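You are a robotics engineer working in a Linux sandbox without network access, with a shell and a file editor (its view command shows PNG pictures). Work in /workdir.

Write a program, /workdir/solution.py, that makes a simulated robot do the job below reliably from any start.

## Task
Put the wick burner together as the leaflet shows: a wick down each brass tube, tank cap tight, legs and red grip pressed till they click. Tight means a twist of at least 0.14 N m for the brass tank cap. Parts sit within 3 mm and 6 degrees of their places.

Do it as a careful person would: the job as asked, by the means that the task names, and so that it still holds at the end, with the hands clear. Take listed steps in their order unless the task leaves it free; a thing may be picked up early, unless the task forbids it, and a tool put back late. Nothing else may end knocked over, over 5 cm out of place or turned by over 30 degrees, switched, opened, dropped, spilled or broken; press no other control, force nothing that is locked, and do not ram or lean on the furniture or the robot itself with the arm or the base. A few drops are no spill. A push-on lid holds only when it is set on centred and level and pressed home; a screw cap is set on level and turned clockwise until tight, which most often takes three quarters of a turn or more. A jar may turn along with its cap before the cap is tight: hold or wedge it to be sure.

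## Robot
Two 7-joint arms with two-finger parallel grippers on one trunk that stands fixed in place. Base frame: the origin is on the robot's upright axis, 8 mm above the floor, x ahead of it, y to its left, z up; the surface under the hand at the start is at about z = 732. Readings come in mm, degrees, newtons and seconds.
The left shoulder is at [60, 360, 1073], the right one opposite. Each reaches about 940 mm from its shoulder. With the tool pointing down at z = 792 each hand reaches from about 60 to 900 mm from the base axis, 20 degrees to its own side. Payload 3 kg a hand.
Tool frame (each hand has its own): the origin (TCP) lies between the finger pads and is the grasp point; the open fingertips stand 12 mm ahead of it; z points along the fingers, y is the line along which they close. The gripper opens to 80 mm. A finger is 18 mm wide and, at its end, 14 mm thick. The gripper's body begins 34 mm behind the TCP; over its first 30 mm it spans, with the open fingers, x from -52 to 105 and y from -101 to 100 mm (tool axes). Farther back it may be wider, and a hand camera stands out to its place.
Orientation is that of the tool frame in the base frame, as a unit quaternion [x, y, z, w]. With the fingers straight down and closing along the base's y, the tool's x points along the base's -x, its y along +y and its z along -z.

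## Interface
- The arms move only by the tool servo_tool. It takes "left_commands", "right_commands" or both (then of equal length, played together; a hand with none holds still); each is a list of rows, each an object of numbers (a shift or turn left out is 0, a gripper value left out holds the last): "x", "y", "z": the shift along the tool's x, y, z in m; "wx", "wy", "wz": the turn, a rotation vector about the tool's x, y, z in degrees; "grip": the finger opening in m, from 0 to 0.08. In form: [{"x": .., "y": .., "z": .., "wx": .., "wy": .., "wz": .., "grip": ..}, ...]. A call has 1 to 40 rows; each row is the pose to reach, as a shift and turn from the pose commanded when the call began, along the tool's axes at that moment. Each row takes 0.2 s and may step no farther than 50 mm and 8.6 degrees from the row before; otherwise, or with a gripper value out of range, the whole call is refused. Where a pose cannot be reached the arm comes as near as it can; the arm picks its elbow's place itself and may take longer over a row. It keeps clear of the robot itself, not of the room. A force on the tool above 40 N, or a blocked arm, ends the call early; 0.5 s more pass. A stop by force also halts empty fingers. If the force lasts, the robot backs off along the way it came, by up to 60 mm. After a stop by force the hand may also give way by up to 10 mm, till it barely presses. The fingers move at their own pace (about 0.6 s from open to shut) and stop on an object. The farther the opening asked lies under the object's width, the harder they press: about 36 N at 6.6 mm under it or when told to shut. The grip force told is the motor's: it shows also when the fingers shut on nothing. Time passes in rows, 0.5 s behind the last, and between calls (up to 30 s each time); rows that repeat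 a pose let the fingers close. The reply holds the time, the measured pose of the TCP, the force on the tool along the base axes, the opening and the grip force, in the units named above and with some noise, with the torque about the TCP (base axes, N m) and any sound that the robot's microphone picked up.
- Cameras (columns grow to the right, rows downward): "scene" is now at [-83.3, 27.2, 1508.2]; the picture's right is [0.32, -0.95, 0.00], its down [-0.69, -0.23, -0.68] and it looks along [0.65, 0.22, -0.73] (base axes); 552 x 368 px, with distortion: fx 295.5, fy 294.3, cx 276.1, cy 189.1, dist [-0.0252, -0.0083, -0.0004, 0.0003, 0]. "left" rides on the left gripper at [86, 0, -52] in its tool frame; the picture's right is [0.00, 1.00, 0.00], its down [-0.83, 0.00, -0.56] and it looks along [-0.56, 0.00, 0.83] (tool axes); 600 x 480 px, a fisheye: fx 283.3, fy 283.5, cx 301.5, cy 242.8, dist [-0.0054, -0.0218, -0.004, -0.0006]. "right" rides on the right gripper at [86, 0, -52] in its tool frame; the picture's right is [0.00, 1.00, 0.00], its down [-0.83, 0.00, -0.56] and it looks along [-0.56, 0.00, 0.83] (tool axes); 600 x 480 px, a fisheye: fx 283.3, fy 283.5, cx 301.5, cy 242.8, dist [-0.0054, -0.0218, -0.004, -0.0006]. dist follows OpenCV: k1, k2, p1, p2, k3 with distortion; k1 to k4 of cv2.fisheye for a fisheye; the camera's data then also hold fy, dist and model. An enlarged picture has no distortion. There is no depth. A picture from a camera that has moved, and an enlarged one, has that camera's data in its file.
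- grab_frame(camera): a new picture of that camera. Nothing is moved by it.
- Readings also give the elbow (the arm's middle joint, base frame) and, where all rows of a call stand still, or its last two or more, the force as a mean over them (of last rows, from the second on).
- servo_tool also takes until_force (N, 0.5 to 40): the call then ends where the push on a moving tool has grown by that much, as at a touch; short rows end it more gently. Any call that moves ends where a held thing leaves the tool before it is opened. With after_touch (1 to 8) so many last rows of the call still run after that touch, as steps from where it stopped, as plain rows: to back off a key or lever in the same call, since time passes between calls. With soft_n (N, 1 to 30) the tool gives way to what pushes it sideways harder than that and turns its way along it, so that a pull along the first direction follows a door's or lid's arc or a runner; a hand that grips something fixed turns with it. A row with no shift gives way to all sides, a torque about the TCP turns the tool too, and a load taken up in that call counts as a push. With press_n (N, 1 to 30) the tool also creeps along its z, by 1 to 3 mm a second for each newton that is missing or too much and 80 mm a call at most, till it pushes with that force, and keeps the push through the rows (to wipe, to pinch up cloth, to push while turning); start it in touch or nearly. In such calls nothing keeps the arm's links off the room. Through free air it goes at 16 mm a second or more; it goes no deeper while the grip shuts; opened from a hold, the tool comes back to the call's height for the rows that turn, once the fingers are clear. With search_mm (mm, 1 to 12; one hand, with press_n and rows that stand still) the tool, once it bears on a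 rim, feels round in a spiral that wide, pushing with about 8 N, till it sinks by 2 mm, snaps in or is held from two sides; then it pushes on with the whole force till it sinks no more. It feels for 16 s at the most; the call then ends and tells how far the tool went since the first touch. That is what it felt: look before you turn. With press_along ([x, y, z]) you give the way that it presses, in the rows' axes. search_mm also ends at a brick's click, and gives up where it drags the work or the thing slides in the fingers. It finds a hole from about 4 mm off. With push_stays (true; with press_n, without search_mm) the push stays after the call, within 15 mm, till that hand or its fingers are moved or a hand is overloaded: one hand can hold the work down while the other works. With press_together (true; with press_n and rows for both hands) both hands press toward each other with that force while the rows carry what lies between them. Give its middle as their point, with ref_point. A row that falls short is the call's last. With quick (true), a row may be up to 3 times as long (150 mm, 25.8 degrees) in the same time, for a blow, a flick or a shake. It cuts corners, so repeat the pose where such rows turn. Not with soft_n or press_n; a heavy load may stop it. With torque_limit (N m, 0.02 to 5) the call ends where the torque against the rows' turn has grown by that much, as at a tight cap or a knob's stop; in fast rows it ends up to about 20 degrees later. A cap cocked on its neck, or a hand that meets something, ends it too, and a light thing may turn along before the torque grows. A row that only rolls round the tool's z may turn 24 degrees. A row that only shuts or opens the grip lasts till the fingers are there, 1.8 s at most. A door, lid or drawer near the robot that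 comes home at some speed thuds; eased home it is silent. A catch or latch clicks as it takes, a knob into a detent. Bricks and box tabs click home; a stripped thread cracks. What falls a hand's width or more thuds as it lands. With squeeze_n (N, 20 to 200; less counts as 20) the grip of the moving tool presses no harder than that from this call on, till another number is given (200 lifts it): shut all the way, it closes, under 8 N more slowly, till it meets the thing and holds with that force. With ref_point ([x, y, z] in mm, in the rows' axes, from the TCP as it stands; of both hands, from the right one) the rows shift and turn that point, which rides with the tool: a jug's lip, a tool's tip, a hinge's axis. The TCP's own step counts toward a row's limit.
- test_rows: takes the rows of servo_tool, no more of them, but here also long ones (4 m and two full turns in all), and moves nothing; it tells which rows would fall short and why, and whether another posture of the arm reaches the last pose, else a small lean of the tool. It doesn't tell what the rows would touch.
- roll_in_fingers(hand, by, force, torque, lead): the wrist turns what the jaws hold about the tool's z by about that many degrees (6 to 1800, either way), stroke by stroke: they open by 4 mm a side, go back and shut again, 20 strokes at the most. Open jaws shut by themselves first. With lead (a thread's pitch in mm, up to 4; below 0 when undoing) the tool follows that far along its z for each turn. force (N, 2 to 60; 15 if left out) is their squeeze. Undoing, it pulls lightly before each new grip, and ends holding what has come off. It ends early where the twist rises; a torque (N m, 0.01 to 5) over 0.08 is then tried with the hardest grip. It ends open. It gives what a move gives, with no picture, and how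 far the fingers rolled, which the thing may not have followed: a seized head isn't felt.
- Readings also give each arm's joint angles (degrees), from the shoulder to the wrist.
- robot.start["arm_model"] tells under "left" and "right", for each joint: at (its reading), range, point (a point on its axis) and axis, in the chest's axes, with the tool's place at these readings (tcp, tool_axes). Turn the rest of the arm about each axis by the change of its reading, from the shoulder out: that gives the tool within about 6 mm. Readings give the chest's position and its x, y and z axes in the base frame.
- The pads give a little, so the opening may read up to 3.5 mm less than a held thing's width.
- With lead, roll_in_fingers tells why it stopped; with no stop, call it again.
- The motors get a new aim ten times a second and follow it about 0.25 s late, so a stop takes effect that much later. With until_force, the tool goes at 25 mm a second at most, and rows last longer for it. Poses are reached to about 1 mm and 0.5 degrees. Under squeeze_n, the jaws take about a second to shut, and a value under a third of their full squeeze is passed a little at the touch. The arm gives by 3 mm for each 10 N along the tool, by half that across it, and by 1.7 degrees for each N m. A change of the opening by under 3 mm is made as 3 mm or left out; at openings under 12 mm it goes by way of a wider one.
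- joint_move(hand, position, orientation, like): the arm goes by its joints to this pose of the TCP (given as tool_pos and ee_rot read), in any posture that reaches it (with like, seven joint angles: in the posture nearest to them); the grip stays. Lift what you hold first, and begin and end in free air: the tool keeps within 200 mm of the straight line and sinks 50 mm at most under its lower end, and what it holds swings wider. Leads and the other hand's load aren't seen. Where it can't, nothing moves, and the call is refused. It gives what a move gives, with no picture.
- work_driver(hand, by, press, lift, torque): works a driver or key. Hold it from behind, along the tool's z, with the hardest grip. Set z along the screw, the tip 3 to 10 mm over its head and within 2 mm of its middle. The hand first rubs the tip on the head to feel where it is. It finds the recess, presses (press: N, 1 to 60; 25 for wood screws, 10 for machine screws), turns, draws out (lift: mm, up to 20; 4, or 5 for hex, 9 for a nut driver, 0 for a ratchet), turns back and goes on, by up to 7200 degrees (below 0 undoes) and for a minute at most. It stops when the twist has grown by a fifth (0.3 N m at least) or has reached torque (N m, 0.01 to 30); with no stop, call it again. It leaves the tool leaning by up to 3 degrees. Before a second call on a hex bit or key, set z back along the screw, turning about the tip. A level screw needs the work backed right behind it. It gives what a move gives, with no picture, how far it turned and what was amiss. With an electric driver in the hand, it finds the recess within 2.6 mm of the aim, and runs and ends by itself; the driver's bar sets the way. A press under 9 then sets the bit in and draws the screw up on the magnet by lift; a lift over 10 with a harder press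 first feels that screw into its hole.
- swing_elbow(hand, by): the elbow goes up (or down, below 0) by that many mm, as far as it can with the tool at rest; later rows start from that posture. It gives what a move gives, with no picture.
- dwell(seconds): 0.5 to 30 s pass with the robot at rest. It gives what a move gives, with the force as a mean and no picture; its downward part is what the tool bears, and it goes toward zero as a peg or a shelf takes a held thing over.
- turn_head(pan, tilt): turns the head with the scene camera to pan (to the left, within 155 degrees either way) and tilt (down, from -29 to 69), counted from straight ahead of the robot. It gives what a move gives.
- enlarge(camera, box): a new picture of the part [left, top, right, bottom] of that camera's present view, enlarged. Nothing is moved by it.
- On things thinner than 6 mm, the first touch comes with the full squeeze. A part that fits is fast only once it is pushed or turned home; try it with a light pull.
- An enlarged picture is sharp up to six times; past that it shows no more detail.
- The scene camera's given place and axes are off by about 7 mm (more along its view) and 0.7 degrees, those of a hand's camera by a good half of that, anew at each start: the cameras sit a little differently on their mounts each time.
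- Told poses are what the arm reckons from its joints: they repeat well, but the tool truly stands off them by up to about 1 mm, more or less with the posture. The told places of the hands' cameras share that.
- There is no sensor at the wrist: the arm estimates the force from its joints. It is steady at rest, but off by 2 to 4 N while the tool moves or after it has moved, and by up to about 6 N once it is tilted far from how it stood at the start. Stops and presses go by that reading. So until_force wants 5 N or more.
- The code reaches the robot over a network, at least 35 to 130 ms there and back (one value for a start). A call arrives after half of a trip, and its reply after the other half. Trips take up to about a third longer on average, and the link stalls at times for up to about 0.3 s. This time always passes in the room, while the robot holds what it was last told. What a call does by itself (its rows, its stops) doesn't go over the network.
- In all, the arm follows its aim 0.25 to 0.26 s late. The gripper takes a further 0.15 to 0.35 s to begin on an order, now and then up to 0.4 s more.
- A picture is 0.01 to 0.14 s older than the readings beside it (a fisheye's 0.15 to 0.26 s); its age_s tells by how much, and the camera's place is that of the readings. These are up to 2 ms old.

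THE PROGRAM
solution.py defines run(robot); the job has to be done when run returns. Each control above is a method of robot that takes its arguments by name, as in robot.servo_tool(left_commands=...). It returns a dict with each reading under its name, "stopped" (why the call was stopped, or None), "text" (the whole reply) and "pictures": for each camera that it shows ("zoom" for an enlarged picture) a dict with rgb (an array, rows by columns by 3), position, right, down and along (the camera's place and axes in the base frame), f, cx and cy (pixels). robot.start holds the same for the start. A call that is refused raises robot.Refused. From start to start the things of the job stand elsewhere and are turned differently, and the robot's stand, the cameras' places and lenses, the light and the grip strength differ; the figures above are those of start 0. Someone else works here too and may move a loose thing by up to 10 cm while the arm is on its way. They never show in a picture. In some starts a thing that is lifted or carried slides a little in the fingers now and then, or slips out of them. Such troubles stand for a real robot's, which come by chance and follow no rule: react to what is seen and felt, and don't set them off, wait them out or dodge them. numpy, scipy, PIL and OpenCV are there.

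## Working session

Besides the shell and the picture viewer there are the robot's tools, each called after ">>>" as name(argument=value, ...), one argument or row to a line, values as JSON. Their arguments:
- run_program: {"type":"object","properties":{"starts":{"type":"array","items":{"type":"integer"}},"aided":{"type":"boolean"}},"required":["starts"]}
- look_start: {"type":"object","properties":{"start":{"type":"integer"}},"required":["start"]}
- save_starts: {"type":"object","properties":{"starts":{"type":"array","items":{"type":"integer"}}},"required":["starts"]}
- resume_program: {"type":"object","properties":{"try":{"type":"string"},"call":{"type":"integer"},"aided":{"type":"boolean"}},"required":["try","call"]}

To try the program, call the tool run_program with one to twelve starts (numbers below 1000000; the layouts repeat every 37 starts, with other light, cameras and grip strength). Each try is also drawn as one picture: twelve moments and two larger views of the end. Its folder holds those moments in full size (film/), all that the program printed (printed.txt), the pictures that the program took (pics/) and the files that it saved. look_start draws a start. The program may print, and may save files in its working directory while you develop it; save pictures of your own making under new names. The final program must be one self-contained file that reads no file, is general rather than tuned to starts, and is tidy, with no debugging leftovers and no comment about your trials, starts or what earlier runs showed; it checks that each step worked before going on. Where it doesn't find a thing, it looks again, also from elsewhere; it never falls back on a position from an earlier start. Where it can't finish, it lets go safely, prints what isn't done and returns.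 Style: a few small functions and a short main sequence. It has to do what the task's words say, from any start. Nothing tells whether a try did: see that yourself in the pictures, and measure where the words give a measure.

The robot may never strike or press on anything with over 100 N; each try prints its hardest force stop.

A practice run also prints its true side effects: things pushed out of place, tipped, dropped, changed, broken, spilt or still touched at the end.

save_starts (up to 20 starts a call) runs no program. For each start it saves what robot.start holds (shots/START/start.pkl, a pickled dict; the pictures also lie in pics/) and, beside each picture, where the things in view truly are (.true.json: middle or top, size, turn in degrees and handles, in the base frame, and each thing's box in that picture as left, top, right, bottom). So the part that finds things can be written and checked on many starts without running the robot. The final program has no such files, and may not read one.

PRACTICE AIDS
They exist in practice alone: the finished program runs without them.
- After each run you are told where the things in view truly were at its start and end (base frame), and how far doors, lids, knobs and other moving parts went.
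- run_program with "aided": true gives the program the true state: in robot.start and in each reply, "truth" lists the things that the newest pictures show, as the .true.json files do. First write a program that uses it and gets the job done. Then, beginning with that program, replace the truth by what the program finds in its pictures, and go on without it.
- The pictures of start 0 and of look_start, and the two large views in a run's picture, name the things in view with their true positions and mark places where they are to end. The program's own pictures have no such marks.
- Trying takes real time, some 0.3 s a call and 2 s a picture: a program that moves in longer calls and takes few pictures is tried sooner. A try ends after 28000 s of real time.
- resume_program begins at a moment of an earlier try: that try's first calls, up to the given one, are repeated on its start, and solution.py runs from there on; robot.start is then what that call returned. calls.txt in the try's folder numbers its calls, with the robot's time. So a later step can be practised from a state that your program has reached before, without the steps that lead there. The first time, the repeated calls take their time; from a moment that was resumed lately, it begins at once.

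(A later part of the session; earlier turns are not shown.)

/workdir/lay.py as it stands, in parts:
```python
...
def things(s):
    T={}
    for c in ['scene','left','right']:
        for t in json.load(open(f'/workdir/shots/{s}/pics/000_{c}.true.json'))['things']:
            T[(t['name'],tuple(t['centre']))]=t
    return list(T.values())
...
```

```bash
cd /workdir && ls && ls src && cat src/a_base.py && cat src/b_vision.py
```

```text
M.pkl
M2.pkl
M3.pkl
R1.pkl
R2.pkl
cs.pkl
dv.py
g1.py
g10.py
g2.py
g3.py
g4.py
g5.py
g6.py
g7.py
g8.py
g9.py
geo.py
lay.py
mont.py
o1.txt
o2.txt
pics
runs
shots
show.py
solution.py
src
start0
t1.py
t2.py
t3.py
t4.py
t5.py
u.py
v
x0.py
x1.py
a_base.py
b_vision.py
c_arm.py
collect.py
"""Assembles the wick burner with two arms, guided by the hand cameras.

Lengths are in mm and angles in degrees; a pose is a 4 x 4 matrix.
"""
import itertools
from dataclasses import dataclass
from operator import itemgetter

import cv2
import numpy as np
from numpy.linalg import inv, norm
from scipy.spatial.transform import Rotation

UP = np.array([0.0, 0.0, 1.0])
first = itemgetter(0)


class Failed(Exception):
    """A step did not work out."""


# ---------------------------------------------------------------- geometry

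def pose(position=(0, 0, 0), turn=(0, 0, 0)):
    result = np.eye(4)
    result[:3, :3] = cv2.Rodrigues(np.radians(turn, dtype=float))[0]
    result[:3, 3] = position
    return result


def spin(angle):
    return pose(turn=(0, 0, angle))


def raised(frame, height):
    return pose(height * UP) @ frame


def turn_of(frame):
    return Rotation.from_matrix(frame[:3, :3]).as_rotvec(degrees=True)


def apply(frame, points):
    return np.asarray(points) @ frame[:3, :3].T + frame[:3, 3]


def polar(radius, angle, height=0.0):
    angle = np.radians(angle)
    return np.stack(np.broadcast_arrays(radius * np.cos(angle), radius * np.sin(angle), height), -1)


def bearing(vector):
    return np.degrees(np.arctan2(vector[1], vector[0]))


def unit(vectors):
    return vectors / (norm(vectors, axis=-1, keepdims=True) + 1e-9)


def lean(frame):
    return np.degrees(np.arccos(np.clip(frame[2, 2], -1, 1)))


def swung(frame, axis, position):
    """The frame at a new position, with its z swung onto the axis the shortest way."""
    normal = np.cross(frame[:3, 2], axis)
    angle = np.degrees(np.arctan2(norm(normal), frame[:3, 2] @ axis))
    return pose(position, angle * unit(normal)) @ pose(turn=turn_of(frame))


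def hand_pose(position, heading, tilt):
    """Fingers down, the camera facing along the heading; a tilt above 0 lifts the camera."""
    return pose(position, (0, 0, heading)) @ pose(turn=(0, 180 + tilt, 0))


def camera_pose(picture):
    axes = np.transpose([picture["right"], picture["down"], picture["along"]])
    return pose(picture["position"], turn_of(axes))


# ------------------------------------------------------------------ shapes

class Shape:
    """Turned profiles [(radius, height), ...] about upright axes, and straight edges."""

    def __init__(self, *profiles, lines=()):
        self.profiles = profiles
        self.bands = np.array([[*at[:2], *a, *b] for at, profile in profiles
                               for a, b in zip(profile, profile[1:])]).reshape(-1, 6)
        edges = [circle_edge(at, *corner) for at, profile in profiles for corner in profile if corner[0]]
        self.edges = np.vstack(edges + [line_edge(*ends) for ends in lines])
        self.radius = norm(self.edges[:, :2], axis=1).max()
        self.height = self.edges[:, 2].max()
        self.middle = UP * self.height / 2

    def skin(self, count):
        """Points spread evenly over the surface."""
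        x, y, r0, z0, r1, z1 = self.bands.T
        area = np.cumsum((r0 + r1) * np.hypot(r1 - r0, z1 - z0))
        share, band = np.modf(np.interp((np.arange(count) + 0.5) / count, np.r_[0, area] / area[-1], range(len(area) + 1)))
        x, y, r0, z0, r1, z1 = self.bands[band.astype(int)].T
        return polar(r0 + share * (r1 - r0), 137.5 * np.arange(count), z0 + share * (z1 - z0)) + np.c_[x, y, 0 * x]

    def flanks(self, eye):
        """The lines along which the sight from the eye grazes the outer walls."""
        for x, y, r0, z0, r1, z1 in self.bands[self.bands[:, 5] - self.bands[:, 3] > 3]:
            sight = eye - [x, y, 0]
            cosine = (r0 + (r1 - r0) * (eye[2] - z0) / (z1 - z0)) / norm(sight[:2])
            for side in (-1, 1) if abs(cosine) < 0.8 else ():
                angle = bearing(sight) + side * np.degrees(np.arccos(cosine))
                yield line_edge(polar(r0, angle, z0) + [x, y, 0], polar(r1, angle, z1) + [x, y, 0])

    def hides(self, frame, points, eye):
        points = apply(inv(frame), points)[:, None, None]
        ray = unit(apply(inv(frame), eye) - points) + 1e-9
        r0, z0, r1, z1 = self.bands.T[2:, :, None]
        offset = points[..., :2] - self.bands[:, None, :2]
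        nearest = -(offset * ray[..., :2]).sum(-1) / (ray[..., :2] ** 2).sum(-1)
        runs = np.concatenate(np.broadcast_arrays(-1e9, 0.6, nearest, 1e9), -1)
        share = np.clip((points[..., 2] + runs * ray[..., 2] - z0) / (z1 - z0 + 1e-6), 0, 1)
        runs = (z0 + share * (z1 - z0) - points[..., 2]) / ray[..., 2]
        outside = (norm(offset + runs[..., None] * ray[..., :2], axis=-1) - r0 - share * (r1 - r0)) * (runs > 0.5)
        return ((outside.max(-1) > 0.05) & (outside.min(-1) < -0.05)).any(-1)

    def outline(self, frame, eye):
        """Points and directions of the edges that show from the eye."""
        edges = np.vstack([self.edges, *self.flanks(apply(inv(frame), eye))])
        points = apply(frame, edges[:, :3])
        shown = ~self.hides(frame, points, eye)
        return points[shown], edges[shown, 3:] @ frame[:3, :3].T


def circle_edge(at, radius, height):
    angles = np.linspace(0, 360, int(8 * np.sqrt(radius)), endpoint=False)
    return np.hstack([polar(radius, angles, height) + [*at[:2], 0], polar(1, angles + 90)])


def line_edge(start, end):
    points = np.linspace(start, end, int(2 * np.sqrt(norm(np.subtract(end, start)))) + 2)[1:-1]
    return np.hstack([points, np.tile(unit(np.subtract(end, start)), (len(points), 1))])


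def tube(inner, outer, height):
    return AXIS, [(inner, 0), (outer, 0), (outer, height), (inner, height), (inner, 0.1)]


def pad_edges(opening):
    """The edges of the finger pads that face the hand's camera."""
    edges = [[(8.8, 9.45, -5), (8.8, 9.45, 6)], [(8.8, 14.3, -5), (8.8, 14.3, 6)], [(6, 0, 11.56), (6, 9, 11.56)],
             [(8.8, 0, -5.75), (8.8, 8, -5.75)], [(-8.8, 0, -5.75), (-8.8, 8, -5.75)], [(-8.8, 0, -5.75), (-8.8, 0, 0.7)],
             [(-8.8, 0, -5.75), (-2.3, 0, -5.75)], [(8.8, 0, -5.75), (2.3, 0, -5.75)]]
    return Shape(lines=[(np.array(ends) + [0, opening / 2, 0]) * [1, side, 1] for ends in edges for side in (-1, 1)])


def hand_boxes(opening):
    """Corners (low, high) of boxes round the fingers, the body, the wrist and, last two, the camera."""
    fingers = [[(-9, 0, -6), (9, 14.5, 12)], [(-10, 5, -15), (10, 21, -6)], [(-11, 9, -35), (11, 27, -15)]]
    fingers = np.array(fingers) + [0, opening / 2, 0]
    body = [[(-23, -103, -115), (23, 103, -34)], [(-53, -17, -84), (-23, 17, -36)], [(-46, -46, -260), (46, 46, -105)],
            [(20, -14, -100), (75, 14, -65)], [(72, -14, -86), (106, 14, -44)]]
    return np.sort(np.vstack([fingers, fingers * [1, -1, 1], body]), axis=1)


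AXIS = (0, 0)
TUBES = polar(43, 22.5 + 45 * np.arange(8), 48)
SOCKETS = polar(101, np.array([90, 210, 330]), 47)
NECK, LEVER_PIN = polar(101, 30, 54), polar(101, 270, 53.5)
TANK = Shape(
    (AXIS, [(122, 0), (122, 42), (117.5, 47), (0, 47)]),
    (AXIS, [(35.5, 78.5), (34.2, 80), (25.5, 80), (25.5, 84), (22, 88), (0, 88)]),
    (AXIS, [(73.2, 79.2), (63.8, 80), (63.8, 85), (61, 85), (61, 80), (53.1, 80), (53.1, 85), (50.2, 85), (50.2, 76)]),
    (NECK, [(11.5, 47), (11.5, 60), (8.5, 60), (0, 60)]),
    (LEVER_PIN, [(3.5, 53.5), (3.5, 63.5), (2.2, 65.5), (0, 65.5)]),
    *[(at, [(7, 47), (7, 80), (5.7, 80), (4.2, 77.5)]) for at in TUBES],
    *[(at, [(9.3, 47), (9.3, 65.5), (6.6, 65.5), (5.2, 62.5)]) for at in SOCKETS])
WICK = Shape((AXIS, [(0, 0), (3.7, 0), (3.7, 49.5), (0, 50)]))
WICK_HOLDER = Shape((AXIS, [(8, 0), (8, 18), (5.2, 18), (4, 16)]))
LEG = Shape((AXIS, [(0, 0), (4.7, 0), (4.7, 18.5), (7, 18.5), (7, 126.5), (5.6, 128.5), (3.4, 128.5), (3.4, 135), (1.2, 139), (0, 139)]))
LEG_HOLDER = Shape((AXIS, [(10.5, -8), (10.5, 20), (7, 20)]))
GRIP = Shape((AXIS, [(0, 0), (4.5, 0), (10, 0), (10.1, 12), (10.4, 19), (7, 24), (0, 24)]))
CAP = Shape((AXIS, [(0, 0), (15.5, 0), (15.6, 14.5), (14, 16), (0, 16)]))
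SPREADER = Shape((AXIS, [(0, 0), (22, 0), (25.5, 8), (31, 8), (31, 9.5), (6.6, 11.5), (8, 25), (6, 27), (0, 27)]))
SMALL_SLEEVE = Shape(tube(26.7, 29.5, 64))
LARGE_SLEEVE = Shape(tube(54.5, 57.3, 64))
JACKET = Shape(tube(65.5, 68.5, 88))
PAN_RING = Shape(
    tube(76, 93.6, 6), *[(at, tube(4.7, 10.5, 6)[1]) for at in SOCKETS],
    lines=[apply(spin(angle), [(40, y, 24), (90, y, 24)]) for angle in (30, 150, 270) for y in (-2.5, 2.5)])


# ------------------------------------------------------------------ vision

DIRECTIONS = 12


def edge_distances(rgb):
    """For each edge direction, every pixel's distance from the nearest edge running that way."""
    image = cv2.GaussianBlur(np.sqrt(rgb.astype(np.float32) + 6), (0, 0), 1.1)
    slope = 200 * (cv2.Sobel(image, -1, 1, 0) + 1j * cv2.Sobel(image, -1, 0, 1))
    slope = np.sqrt((slope ** 2).sum(2))
    grain = np.median(abs(slope))
    edges = cv2.Canny(slope.real.astype(np.int16), slope.imag.astype(np.int16), 2.5 * grain, 4 * grain, L2gradient=True) > 0
    across = np.angle(slope) * DIRECTIONS / np.pi
    masks = [edges & (abs((across - k) % DIRECTIONS - DIRECTIONS / 2) < 1.3) for k in range(DIRECTIONS)]
    return np.stack([cv2.distanceTransform(np.uint8(~mask), cv2.DIST_L2, 3) for mask in masks])


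class View:
    """A picture without distortion, its camera's pose, and the hand that shows in it."""

    def __init__(self, picture, camera, tool=None, opening=80):
        self.rgb, self.f, self.eye = picture["rgb"], picture["f"], camera[:3, 3]
        self.matrix = np.array([[self.f, 0, picture["cx"]], [0, self.f, picture["cy"]], [0, 0, 1]]) @ inv(camera)[:3]
        self.size = np.array(self.rgb.shape[1::-1])
        self.tool, self.opening = tool, opening
        self.distances = edge_distances(self.rgb)

    def project(self, points):
        image = apply(self.matrix, points)
        return image[..., :2] / np.maximum(image[..., 2:], 1)

    def pixels(self, points):
        pixels = np.clip(self.project(points) + 0.5, 0, self.size - 1).astype(np.int32)
        return pixels[..., 1], pixels[..., 0]

    def coloured(self, colour):
        """Pixels whose red / green, blue / green and brightness, relative to the table's, lie in a range."""
        image = cv2.blur(self.rgb.astype(np.float32), (3, 3)) + 3
        red, green, blue = np.moveaxis(image / np.percentile(image, 85, axis=(0, 1)), 2, 0)
        tint = np.dstack([red / green, blue / green, green])
        return ((tint > colour[0]) & (tint < colour[1])).all(2)

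    def shows(self, points, others):
        pixels = self.project(points)
        shown = ((pixels > 2) & (pixels < self.size - 3)).all(1)
        if self.tool is not None:
            eye = apply(inv(self.tool), self.eye)
            runs = (hand_boxes(self.opening)[:-2, None] - eye) / (apply(inv(self.tool), points) - eye + 1e-9)[:, None]
            enter, leave = runs.min(2).max(-1), runs.max(2).min(-1)
            shown &= ~((enter < leave) & (enter > 0) & (enter < 1)).any(0)
        for shape, frame in others:
            shown[shown] = ~shape.hides(frame, points[shown], self.eye)
        return shown


class Outline:
    """The edges of a shape as they should show in some views."""

    def __init__(self, views, shape, frame, others=(), count=240):
        self.parts, self.total = [], 0
        for view in views:
            points, along = shape.outline(frame, view.eye)
            shown = np.flatnonzero(view.shows(points, others))
            self.total += np.clip(len(shown), min(len(points) / 2, count), count)
            shown = np.random.default_rng(0).permutation(shown)[:count]
            points, along = points[shown], along[shown]
            angles = bearing((view.project(points + 0.1 * along) - view.project(points)).T)
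            directions = np.rint(angles * DIRECTIONS / 180).astype(int) % DIRECTIONS
            self.parts.append((view, points, directions, view.f / apply(view.matrix, points)[:, 2]))

    def support(self, slack=0.2, move=lambda points: points):
        """The share of the (moved) points that lie on an edge of their own direction."""
        total = 0
        for view, points, directions, scale in self.parts:
            distance = np.minimum(view.distances[(directions, *view.pixels(move(points)))], 1e3)
            total += (1 / (1 + (distance / (1 + slack * scale)) ** 2)).sum(-1)
        return total / self.total


def agreement(views, shape, frame, others=()):
    return Outline(views, shape, frame, others).support()


def fit(views, shape, frame, spread, others=(), about=None):
    """The pose near the frame that agrees best with the pictures; spread is the doubt along x, y, z and about them."""
    random, spread = np.random.default_rng(0), np.array(spread, float)
    about = pose(apply(frame, shape.middle)) if about is None else about
    mean, scatter = np.zeros(6), np.eye(6)
    for step in range(14):
        pivot = about @ pose(*np.split(mean * spread, 2))
        found = pivot @ inv(about) @ frame
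        if step % 3 == 0:
            outline, origin, centre = Outline(views, shape, found, others), mean, pivot[:3, 3]
        trials = mean + random.standard_normal((1200 if step < 2 else 250, 6)) @ scatter.T
        shift, turn = np.split(((trials - origin) * spread).reshape(-1, 2, 3) @ about[:3, :3].T, 2, axis=1)
        merit = outline.support(max(0.15, 0.25 * spread[:3].max() * 0.7 ** step),
                                lambda points: points + shift + np.cross(np.radians(turn), points - centre))
        best = trials[np.argsort(0.003 * (trials ** 2).sum(1) - merit)[:24]]
        mean = best[:1 + step].mean(0)
        scatter = np.linalg.cholesky((best - mean).T @ (best - mean) / 20 + 0.03 * scatter @ scatter.T)
    return found


def best_fit(views, shape, frames, spread, others=()):
    """(agreement, pose) of the best among the fits from several first guesses."""
    found = [fit(views, shape, frame, spread, others) for frame in frames]
    return max([(agreement(views, shape, frame, others), frame) for frame in found], key=first, default=(0, None))


def candidates(views, shape, colour, rests, centre, reach, count):
    """Poses within reach of the centre where the shape may be, best first."""
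    masks = [view.coloured(colour) for view in views]
    skin = shape.skin(20)
    step = np.clip(shape.radius / 8, 2, 4)
    tile = np.mgrid[-40:40:step, -40:40:step, 0:1].reshape(3, -1).T
    tiles = [offset for offset in np.mgrid[-640:641:80, -640:641:80, 0:1].reshape(3, -1).T if norm(offset) < reach + 30]
    found = []
    for rest, offset in itertools.product(rests, tiles):
        frame = pose(offset + [*centre[:2], 0]) @ rest
        tinted = np.mean([mask[view.pixels(apply(frame, skin) + tile[:, None])] for view, mask in zip(views, masks)], (0, 2))
        shifts = tile[tinted > 0.4]
        if len(shifts):
            merit = Outline(views, shape, frame, count=80).support(step / 4, lambda points: points + shifts[:, None])
            merit += 0.4 * np.minimum(tinted[tinted > 0.4], 0.8)
            found += [(merit[k], pose(shifts[k]) @ frame) for k in np.argsort(-merit)[:3 * count]]
    chosen = []
    for _, frame in sorted(found, key=first, reverse=True):
        ends = [0 * UP, shape.height * UP]
        if len(chosen) < count and all(abs(apply(frame, ends) - apply(other, ends)).max() > 8 for other in chosen):
            chosen.append(frame)
    return chosen
```

```bash
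cd /workdir && cat src/c_arm.py && cat dv.py lay.py u.py && cat src/collect.py
```

```text
# -------------------------------------------------------------------- arms

class Arm:
    """One arm with its hand camera. Rows count from the commanded pose, so that is tracked as the aim."""

    def __init__(self, robot, name):
        self.robot, self.name = robot, name
        self.side = 1 if name == "left" else -1
        self.shoulder = np.array([60.0, 360.0 * self.side, 1073.0])
        self.home = hand_pose(self.shoulder + [330, 170 * self.side, 0], 0, 0)
        self.sounds, self.free_moves = "", 3
        self.read(robot.start)
        self.aim = self.tool
        self.lens = robot.start["pictures"][name]
        self.mount = self.told_mount = inv(self.tool) @ camera_pose(self.lens)

    def read(self, reply):
        turn = Rotation.from_quat(reply[self.name + "_ee_rot"]).as_rotvec(degrees=True)
        self.tool = pose(reply[self.name + "_tool_pos"], turn)
        self.opening = reply[self.name + "_opening"]
        self.sounds += str(reply.get("heard") or "")
        return reply.get("stopped")

    def row(self, target, share=1):
        change = inv(self.aim) @ target
        values = share * np.r_[change[:3, 3] / 1000, turn_of(change)]
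        return dict(zip(("x", "y", "z", "wx", "wy", "wz"), values.tolist()))

    def move(self, target, step=45, grip=None, wait=1, **options):
        """Goes straight to the target; returns why it stopped early, if it did."""
        change = inv(self.aim) @ target
        count = min(40 - wait, int(max(norm(change[:3, 3]) / step, norm(turn_of(change)) / 8)) + 1)
        rows = [self.row(target, min(1, (k + 1) / count)) for k in range(count + wait)]
        if grip is not None:
            rows[0]["grip"] = min(grip, 80) / 1000
        stopped = self.read(self.robot.servo_tool(**{self.name + "_commands": rows}, **options))
        error = inv(target) @ self.tool
        touched = stopped or "press_n" in options or norm(error[:3, 3]) > 3
        self.free_moves = 0 if touched else self.free_moves + 1
        trust = 1 / np.clip(self.free_moves, 1, 4)
        self.aim = target @ pose(trust * error[:3, 3], trust * turn_of(error))
        return stopped

    def go(self, target, **options):
        stopped = self.move(target, **options)
        if stopped:
            raise Failed(stopped)

    def grip(self, opening, squeeze=200):
        self.move(self.aim, grip=opening, wait=3, squeeze_n=squeeze)

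    def press(self, force, **options):
        self.move(self.aim, wait=14, press_n=force, press_along=(-self.aim[2, :3]).tolist(), **options)

    def wrist(self, tools):
        """For tool poses: the wrist's centre, the reach to spare and about the last joint's angle."""
        shoulder = np.einsum("...ji,...j->...i", tools[..., :3, :3], self.shoulder - tools[..., :3, 3])
        centre = 88 * unit(shoulder * [1, 1, 0]) - 207 * UP
        angle = (self.side * bearing(shoulder.T) + 225) % 360 - 225
        return np.einsum("...ij,...j->...i", tools[..., :3, :3], centre) + tools[..., :3, 3], 719 - norm(shoulder - centre, axis=-1), angle

    def way(self, start, target, height):
        """Poses leading up to the height and across to above the target, turning the way the wrist allows."""
        up, over = (raised(frame, max(0, height - frame[2, 3])) for frame in (start, target))
        turns = [self.side * self.wrist(frame)[2] + bearing(frame[:3, 3] - self.shoulder) for frame in (up, over)]
        halfway = pose((up + over)[:3, 3] / 2, UP * (turns[1] - turns[0]) / 2) @ pose(turn=turn_of(up))
        return [up] * bool(start[2, 3] < height - 3) + [halfway] * bool(abs(turns[1] - turns[0]) > 130) + [over]

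    def can_follow(self, targets):
        reply = self.robot.test_rows(**{self.name + "_commands": [self.row(target) for target in targets]})
        return not reply.get(self.name + " hand would fall short")

    def zoom(self, point, radius):
        sight = apply(inv(self.tool @ self.mount), point)
        focal = self.lens["f"]
        centre = [self.lens["cx"], self.lens["cy"]] + focal * unit(sight[:2]) * np.arccos(unit(sight)[2])
        half = np.clip(focal * np.arctan(radius / norm(sight)), 48, 170)
        size = np.array(self.lens["rgb"].shape[1::-1])
        centre = np.clip(centre, half, size - half)
        box = np.r_[centre - half, centre + half].astype(int).tolist()
        return self.robot.enlarge(camera=self.name, box=box)["pictures"]["zoom"]

    def look(self, point, radius):
        picture = self.zoom(point, radius)
        self.tool = camera_pose(picture) @ inv(self.told_mount)
        return View(picture, self.tool @ self.mount, self.tool, self.opening)

    def calibrate(self):
        """Finds how the camera really sits on the hand, from the edges of the finger pads."""
        pads = pad_edges(80)
        guesses = [raised(inv(self.told_mount), depth) for depth in (-10, -5, 0, 5, 10)]
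        for heading in (0, 40, -40):
            self.go(self.home @ spin(heading), grip=80, wait=4)
            views = [View(self.zoom(apply(self.tool, [0, y, 3]), 24), np.eye(4)) for y in (-47, 47)]
            score, tool = best_fit(views, pads, guesses, [3, 3, 3, 0.3, 0.3, 0.3])
            if score > 0.7:
                self.mount = inv(fit(views, pads, tool, [0.4] * 6))
                return
        raise Failed(f"the {self.name} camera does not show the fingers")


import pickle,glob,time,sys
exec(open('/workdir/src/a_base.py').read()+open('/workdir/src/b_vision.py').read())
from u import grid
from lay import things
np.set_printoptions(suppress=True,precision=2,linewidth=200)
SETS={int(p.split('start')[1]):p for p in sorted(glob.glob('/workdir/runs/01[12]_start*'))}
def load(s): return pickle.load(open(SETS[s]+'/D.pkl','rb'))
def overlay(v,items,sc=1,gain=1.4,others=()):
    im=np.clip(cv2.resize(v.rgb,None,fx=sc,fy=sc,interpolation=cv2.INTER_CUBIC)*gain,0,255).astype(np.uint8)
    for sh,fr in items:
        _,*t=Outline([v],sh,fr,others,2000).parts[0]; s=v.distances[(t[1],*v.pixels(t[0]))]<1+.2*t[2]
        for u,k in zip((v.project(t[0])+.5)*sc-.5,s): cv2.circle(im,(int(round(u[0])),int(round(u[1]))),1,(0,255,0) if k>.5 else (255,0,255),-1)
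    return im
NAMES={'cotton wick':WICK,'small pierced sleeve':SMALL_SLEEVE,'large pierced sleeve':LARGE_SLEEVE,'burner jacket':JACKET,'flame spreader':SPREADER,'pan ring':PAN_RING,'burner leg':LEG}
def sideviews(s):
    M,TK=pickle.load(open('/workdir/M3.pkl','rb')); D=load(s)
    return {h:[View(d,camera_pose(d)@M[s,h],d['tool']) for d in D if d['name']=='side' and d['hand']==h] for h in('left','right')},TK[s,'right']
import json,pickle,numpy as np
def things(s):
    T={}
    for c in ['scene','left','right']:
        for t in json.load(open(f'/workdir/shots/{s}/pics/000_{c}.true.json'))['things']:
            T[(t['name'],tuple(t['centre']))]=t
    return list(T.values())
def start(s): return pickle.load(open(f'/workdir/shots/{s}/start.pkl','rb'))
import pickle, numpy as np, cv2
def grid(ims,out,n=3,sc=1.0,names=None,gain=1.0):
    h=max(i.shape[0] for i in ims); w=max(i.shape[1] for i in ims); T=[]
    for k,i in enumerate(ims):
        if i.ndim==2: i=np.dstack([i]*3)
        c=np.zeros((h,w,3),np.uint8); c[:i.shape[0],:i.shape[1]]=np.clip(i[...,::-1]*gain,0,255)
        c=cv2.resize(c,None,fx=sc,fy=sc,interpolation=cv2.INTER_CUBIC if sc>1 else cv2.INTER_AREA)
        if names is not None: cv2.putText(c,str(names[k]),(3,14),0,0.5,(0,255,255),1)
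        T.append(c)
    while len(T)%n: T.append(np.zeros_like(T[0]))
    cv2.imwrite(out,np.vstack([np.hstack(T[r:r+n]) for r in range(0,len(T),n)]))
import pickle
LOG=open('log.txt','w')
def log(*a): print(*a,file=LOG,flush=True)
np.set_printoptions(suppress=True,precision=2,linewidth=200)
class Arm:
    def __init__(s, robot, name):
        s.robot, s.name = robot, name
        s.side = 1 if name == "left" else -1
        s.shoulder = np.array([60.0, 360.0 * s.side, 1073.0])
        s.read(robot.start); s.aim = s.tool
        s.lens = robot.start["pictures"][name]
        s.told = inv(s.tool) @ camera_pose(s.lens)
    def read(s, r):
        s.tool = pose(r[s.name + "_tool_pos"], Rotation.from_quat(r[s.name + "_ee_rot"]).as_rotvec(degrees=True)); s.opening = r[s.name + "_opening"]
    def spare(s, T):
        x, y, z = apply(inv(T), s.shoulder)
        return 719 - np.hypot(np.hypot(x, y) - 88, z + 207)
    def move(s, T, grip=None):
        d = inv(s.aim) @ T; w = turn_of(d)
        n = int(max(norm(d[:3, 3]) / 45, norm(w) / 8)) + 1
        rows = [dict(zip(("x", "y", "z", "wx", "wy", "wz"), map(float, np.r_[d[:3, 3] / 1000, w] * min(i / n, 1)))) for i in range(1, n + 2)]
        if grip is not None: rows[0]["grip"] = grip / 1000; rows += rows[-1:] * 3
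        r = s.robot.servo_tool(**{s.name + "_commands": rows}); s.read(r); s.aim = s.tool
        log(s.name, T[:3, 3], 'err', s.tool[:3, 3] - T[:3, 3], turn_of(s.tool @ inv(T)), 'spare %.0f' % s.spare(T), r[s.name + '_joint angles'], r['stopped'], 'out of reach' in r['text'])
    def shot(s, P, rad):
        q = apply(inv(s.tool @ s.told), P); f = s.lens['f']
        c = np.array([s.lens['cx'], s.lens['cy']]) + f * unit(q[:2]) * np.arctan2(norm(q[:2]), q[2]); half = max(48, f * np.arctan(rad / norm(q)))
        box = np.clip(np.r_[c - half, c + half], 0, [600, 480] * 2).astype(int).tolist()
        p = s.robot.enlarge(camera=s.name, box=box)['pictures']['zoom']
        return dict(p, hand=s.name, told=s.told, tool=s.tool, opening=s.opening)
def run(robot):
    A = [Arm(robot, n) for n in ('left', 'right')]; D = []
    t = [t for t in robot.start['truth'] if 'burner tank' in t['name']][0]; tank = np.r_[t['centre'][:2], 760]
    for a in A: a.move(hand_pose(a.shoulder + [360, 110 * a.side, 0], 0, 0), 80)
    D.append(dict(robot.grab_frame(camera='scene')['pictures']['scene'], name='scene'))
    for a in A:
        for y in (-47, 47): D.append(dict(a.shot(apply(a.tool, [0, y, 3]), 24), name='fing'))
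        a.move(a.aim, 20); D.append(dict(a.shot(apply(a.tool, [0, 0, 3]), 32), name='fing'))
        for phi, R, dh, rad, dist in [(0, 0, 0, 150, 330), (100, 300, 35, 230, 400), (100, 300, -35, 230, 400)]:
            c = tank + polar(R, a.side * phi + (37 if abs(t['yaw'] + 53) < 12 else 0))
            for tilt in range(10, -50, -10):
                T = hand_pose(c, bearing(c - a.shoulder) + dh, tilt) @ pose(-a.told[:3, 3] - dist * np.array([-.35, 0, .937]))
                if a.spare(T) > 20: break
            a.move(T, 80); D.append(dict(a.shot(c, rad), name='side' if R else 'tank'))
        a.move(hand_pose(a.shoulder + [360, 110 * a.side, 0], 0, 0))
    pickle.dump(D, open('D.pkl', 'wb'))
```

```bash
cd /workdir && cat t2.py && echo ------- && cat t4.py && echo ---- && cat show.py && ls runs runs/012_start4 runs/012_start4/* | head -80
```

```text
from dv import *
M={};ims=[];TK={}
BODY=Shape((AXIS,[(122,0),(122,42),(117.5,47),(90,47)])); ROUND=Shape(*TANK.profiles[:3]); POSTS=Shape(*TANK.profiles[3:]); BLUE=((0,1.12,0),(.8,3,2))
for s in sorted(SETS):
    D=load(s); tr=[t for t in things(s) if 'tank' in t['name']][0]; true=np.r_[tr['centre'][:2],tr['foot_top_z'][0]]
    t=time.time(); sv=View(D[0],camera_pose(D[0])); C=candidates([sv],BODY,BLUE,[pose(740*UP)],(700,0),600,1)
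    out=[s,'scene',[(c[:2,3]-true[:2]).round().tolist() for c in C[:1]],'%.1fs'%(time.time()-t)]
    for k in (1,7):
        V=[View(d,np.eye(4)) for d in D[k:k+2]]; sh=pad_edges(80)
        T=max((fit(V,sh,raised(inv(D[k]['told']),z),[3,3,3,.3,.3,.3]) for z in (-10,-5,0,5,10)),key=lambda T:agreement(V,sh,T)); T=fit(V,sh,T,[.5]*6)
        M[s,D[k]['hand']]=m=inv(D[k]['told'])@inv(T)
        d=D[k+3]; v=[View(d,camera_pose(d)@m,d['tool'])]; t=time.time()
        F=max((fit(v,ROUND,c,[4,4,6,0,0,0]) for c in candidates(v,ROUND,((0,0,0),(9,9,9)),[pose(z*UP) for z in (728,740,752)],C[0][:3,3],60,4)),key=lambda T:agreement(v,ROUND,T))
        F=max((F@spin(a) for a in range(0,360,3)),key=lambda T:agreement(v,POSTS,T)); F=fit(v,TANK,F,[1,1,2,0,0,2]); TK[s,D[k]['hand']]=F
        G=fit(v,TANK,F,[1,1,2,.5,.5,2])
        out+=['| %.2f'%agreement(V,sh,T),(F[:3,3]-true).round(1),'%.1f'%((turn_of(F)[2]-tr['yaw']+180)%360-180),'%.2f'%agreement(v,TANK,F),'%.1fs'%(time.time()-t)]
        if s in(0,14,19) and k==7: ims.append(overlay(v[0],[(TANK,F)]))
    print(*out)
pickle.dump((M,TK),open('M3.pkl','wb')); grid(ims,'v/a.png',3,1)
-------
from dv import *
RED=((1.8,.6,0),(9,1.3,2)); BRASS=((1,0,0),(1.7,.63,2)); BLUE=((0,1.12,0),(.85,3,2)); SOOTY=((.95,.8,0),(1.24,1.1,.55)); GREY=((.92,.88,0),(1.12,1.12,.62)); PALE=((.92,.7,.25),(1.25,1.1,2))
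def resting(shape,tilt,direction,floor):
    f=spin(direction)@pose(turn=(0,tilt,0))@pose(-shape.middle)
    return raised(f,floor-apply(f,shape.edges[:,:3])[:,2].min())
K=[('jacket',JACKET,BLUE,1,'right'),('large',LARGE_SLEEVE,SOOTY,1,'right'),('small',SMALL_SLEEVE,SOOTY,1,'right'),('spreader',SPREADER,GREY,1,'right'),('leg',Shape(*LEG.profiles,*LEG_HOLDER.profiles),PALE,3,'right'),('cap',CAP,BRASS,1,'right'),('grip',GRIP,RED,1,'right'),('ring',PAN_RING,GREY,1,'left'),('wick',Shape(*WICK.profiles,*WICK_HOLDER.profiles),PALE,8,'left')]
R={};ims=[]
for s in eval(sys.argv[1]):
    V,tank=sideviews(s); z=tank[2,3]; known=[(TANK,tank)]; out=[]
    for name,sh,col,n,h in K:
        t=time.time(); v=V[h]; c=tank[:3,3]+polar(300,(100 if h=='left' else -100)+(37 if s==0 else 0))
        rests=[resting(sh,0,d,z+10) for d in (range(0,120,4) if name=='ring' else [0])]
        if name in('small','cap','grip'): rests+=[resting(sh,0,0,z)]+[resting(sh,a,d,z) for a in ((15,) if name=='small' else (15,30,90)) for d in range(0,360,20)]
        C=candidates(v,sh,col,rests,c,300,n+5)
        lean=5 if name in('small','cap','grip') else .5
        F=[fit(v,sh,f,[2,2,2,lean,lean,2*(name=='ring')],known) for f in C]; A=np.array([agreement(v,sh,f,known) for f in F]); got=[];rest=[]
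        for i in np.argsort(-A):
            if len(got)<n and all(norm(F[i][:3,3]-F[j][:3,3])>10 for j in got): got.append(i)
            elif all(abs(apply(F[i],[0*UP,sh.height*UP])-apply(F[j],[0*UP,sh.height*UP])).max()>4 for j in got): rest.append(i)
        T=[np.array(t['centre']) for t in things(s) if name in t['name'] and 'tank' not in t['name']]
        err=max([min(norm(apply(F[i],sh.middle)-p) for i in got) for p in T]) if T and got else 0
        out.append('%s %.2f/%.2f e%.1f t%.0f %.0fs'%(name,min(A[got],default=0),max(A[rest],default=0),err,max([np.degrees(np.arccos(min(1,F[i][2,2]))) for i in got],default=0),time.time()-t))
        known+=[(sh,F[i]) for i in got]; R[s,name]=[F[i] for i in got]
    print(s,'|'.join(out),flush=True); ims+=[overlay(V['right'][0],known[1:],2,others=known[:1])[200:1100,100:1000]]
pickle.dump(R,open('R%s.pkl'%sys.argv[2],'wb')); grid(ims[:2],'v/a%s.png'%sys.argv[2],2,1)
----
import sys
from u import *
D=pickle.load(open(sys.argv[1]+'/D.pkl','rb')); I=eval(sys.argv[4]) if len(sys.argv)>4 else range(len(D))
grid([D[i]['rgb'] for i in I],'/workdir/v/a.png',int(sys.argv[2]),float(sys.argv[3]),[f"{i} {D[i]['name']}" for i in I])
runs/012_start4/D.pkl
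runs/012_start4/calls.txt
runs/012_start4/film.png
runs/012_start4/log.txt
runs/012_start4/printed.txt
runs/012_start4/solution.py

runs:
003_start0
004_start7
005_start7
006_start7
007_start7
008_start7
009_start7
010_start7
011_start0
011_start14
011_start19
011_start2
011_start20
011_start29
012_start10
012_start12
012_start17
012_start18
012_start21
012_start22
012_start24
012_start25
012_start27
012_start4
012_start6
012_start9

runs/012_start4:
D.pkl
calls.txt
film
film.png
log.txt
pics
printed.txt
solution.py

runs/012_start4/film:
00_0s.png
01_5s.png
02_5s.png
03_5s.png
04_12s.png
05_18s.png
06_18s.png
07_23s.png
08_30s.png
09_36s.png
10_36s.png
11_36s.png

runs/012_start4/pics:
000_left.json
000_left.png
000_right.json
000_right.png
000_scene.json
000_scene.png
004_scene.json
004_scene.png
005_zoom.json
005_zoom.png
006_zoom.json
006_zoom.png
008_zoom.json
008_zoom.png
011_zoom.json
011_zoom.png
013_zoom.json
013_zoom.png
016_zoom.json
016_zoom.png
```

View /workdir/start0/pics/000_scene.png

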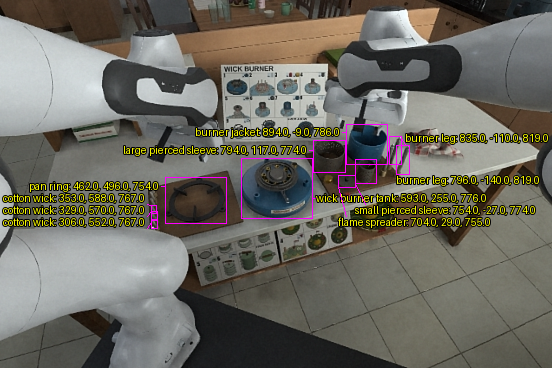

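```bash
cd /workdir && python3 -c "
from lay import *
for s in (0,14,21):
    print('layout',s)
    for t in things(s): print('  ',t['name'],t['centre'],t.get('size'),t.get('yaw'))
"
```

```text
layout 0
   wick burner tank [593.0, 255.0, 776.0] [244.0, 244.0, 88.0] -50.0
   cotton wick [282.0, 533.0, 767.0] [7.0, 7.0, 50.0] 37.0
   cotton wick [306.0, 552.0, 767.0] [7.0, 7.0, 50.0] 37.0
   cotton wick [329.0, 570.0, 767.0] [7.0, 7.0, 50.0] 37.0
   cotton wick [353.0, 588.0, 767.0] [7.0, 7.0, 50.0] 37.0
   cotton wick [377.0, 606.0, 767.0] [7.0, 7.0, 50.0] 37.0
   cotton wick [401.0, 624.0, 767.0] [7.0, 7.0, 50.0] 37.0
   cotton wick [425.0, 643.0, 767.0] [7.0, 7.0, 50.0] 37.0
   cotton wick [449.0, 661.0, 767.0] [7.0, 7.0, 50.0] 37.0
   small pierced sleeve [754.0, -27.0, 774.0] [59.0, 59.0, 64.0] -143.0
   large pierced sleeve [794.0, 117.0, 774.0] [115.0, 115.0, 64.0] -143.0
   burner jacket [894.0, -9.0, 786.0] [137.0, 137.0, 88.0] -153.0
   flame spreader [704.0, 29.0, 755.0] [62.0, 62.0, 27.0] -143.0
   pan ring [462.0, 496.0, 754.0] [194.0, 203.0, 24.0] -65.0
   burner leg [796.0, -140.0, 819.0] [14.0, 14.0, 139.0] -143.0
   burner leg [835.0, -110.0, 819.0] [14.0, 14.0, 139.0] -143.0
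layout 14
   wick burner tank [730.0, -334.0, 781.0] [244.0, 244.0, 88.0] 178.0
   cotton wick [582.0, 104.0, 772.0] [7.0, 7.0, 50.0] -3.0
   cotton wick [612.0, 103.0, 772.0] [7.0, 7.0, 50.0] -3.0
   cotton wick [642.0, 101.0, 772.0] [7.0, 7.0, 50.0] -3.0
   cotton wick [672.0, 99.0, 772.0] [7.0, 7.0, 50.0] -3.0
   cotton wick [702.0, 97.0, 772.0] [7.0, 7.0, 50.0] -3.0
   cotton wick [732.0, 96.0, 772.0] [7.0, 7.0, 50.0] -3.0
   cotton wick [762.0, 94.0, 772.0] [7.0, 7.0, 50.0] -3.0
   cotton wick [792.0, 92.0, 772.0] [7.0, 7.0, 50.0] -3.0
   small pierced sleeve [597.0, -632.0, 779.0] [59.0, 59.0, 64.0] 178.0
   large pierced sleeve [720.0, -546.0, 779.0] [115.0, 115.0, 64.0] 178.0
   burner jacket [713.0, -696.0, 791.0] [137.0, 137.0, 88.0] 178.0
   flame spreader [595.0, -557.0, 760.0] [62.0, 62.0, 27.0] 178.0
   pan ring [751.0, -70.0, 759.0] [194.0, 203.0, 24.0] -163.0
   burner leg [557.0, -745.0, 824.0] [14.0, 14.0, 139.0] 178.0
   burner leg [607.0, -747.0, 824.0] [14.0, 14.0, 139.0] 178.0
layout 21
   wick burner tank [731.0, -300.0, 781.0] [244.0, 244.0, 88.0] -89.0
   cotton wick [562.0, 104.0, 772.0] [7.0, 7.0, 50.0] 1.0
   cotton wick [592.0, 104.0, 772.0] [7.0, 7.0, 50.0] 1.0
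   cotton wick [622.0, 105.0, 772.0] [7.0, 7.0, 50.0] 1.0
   cotton wick [652.0, 105.0, 772.0] [7.0, 7.0, 50.0] 1.0
   cotton wick [682.0, 106.0, 772.0] [7.0, 7.0, 50.0] 1.0
   cotton wick [712.0, 106.0, 772.0] [7.0, 7.0, 50.0] 1.0
   cotton wick [742.0, 106.0, 772.0] [7.0, 7.0, 50.0] 1.0
   cotton wick [772.0, 107.0, 772.0] [7.0, 7.0, 50.0] 1.0
   small pierced sleeve [542.0, -640.0, 776.0] [59.0, 59.0, 64.0] 172.0
   large pierced sleeve [727.0, -536.0, 779.0] [115.0, 115.0, 64.0] -179.0
   burner jacket [727.0, -686.0, 791.0] [137.0, 137.0, 88.0] -179.0
   flame spreader [602.0, -553.0, 760.0] [62.0, 62.0, 27.0] -179.0
   pan ring [618.0, -51.0, 759.0] [194.0, 203.0, 24.0] -82.0
   burner leg [575.0, -743.0, 824.0] [14.0, 14.0, 139.0] -179.0
   burner leg [625.0, -743.0, 824.0] [14.0, 14.0, 139.0] -179.0
```

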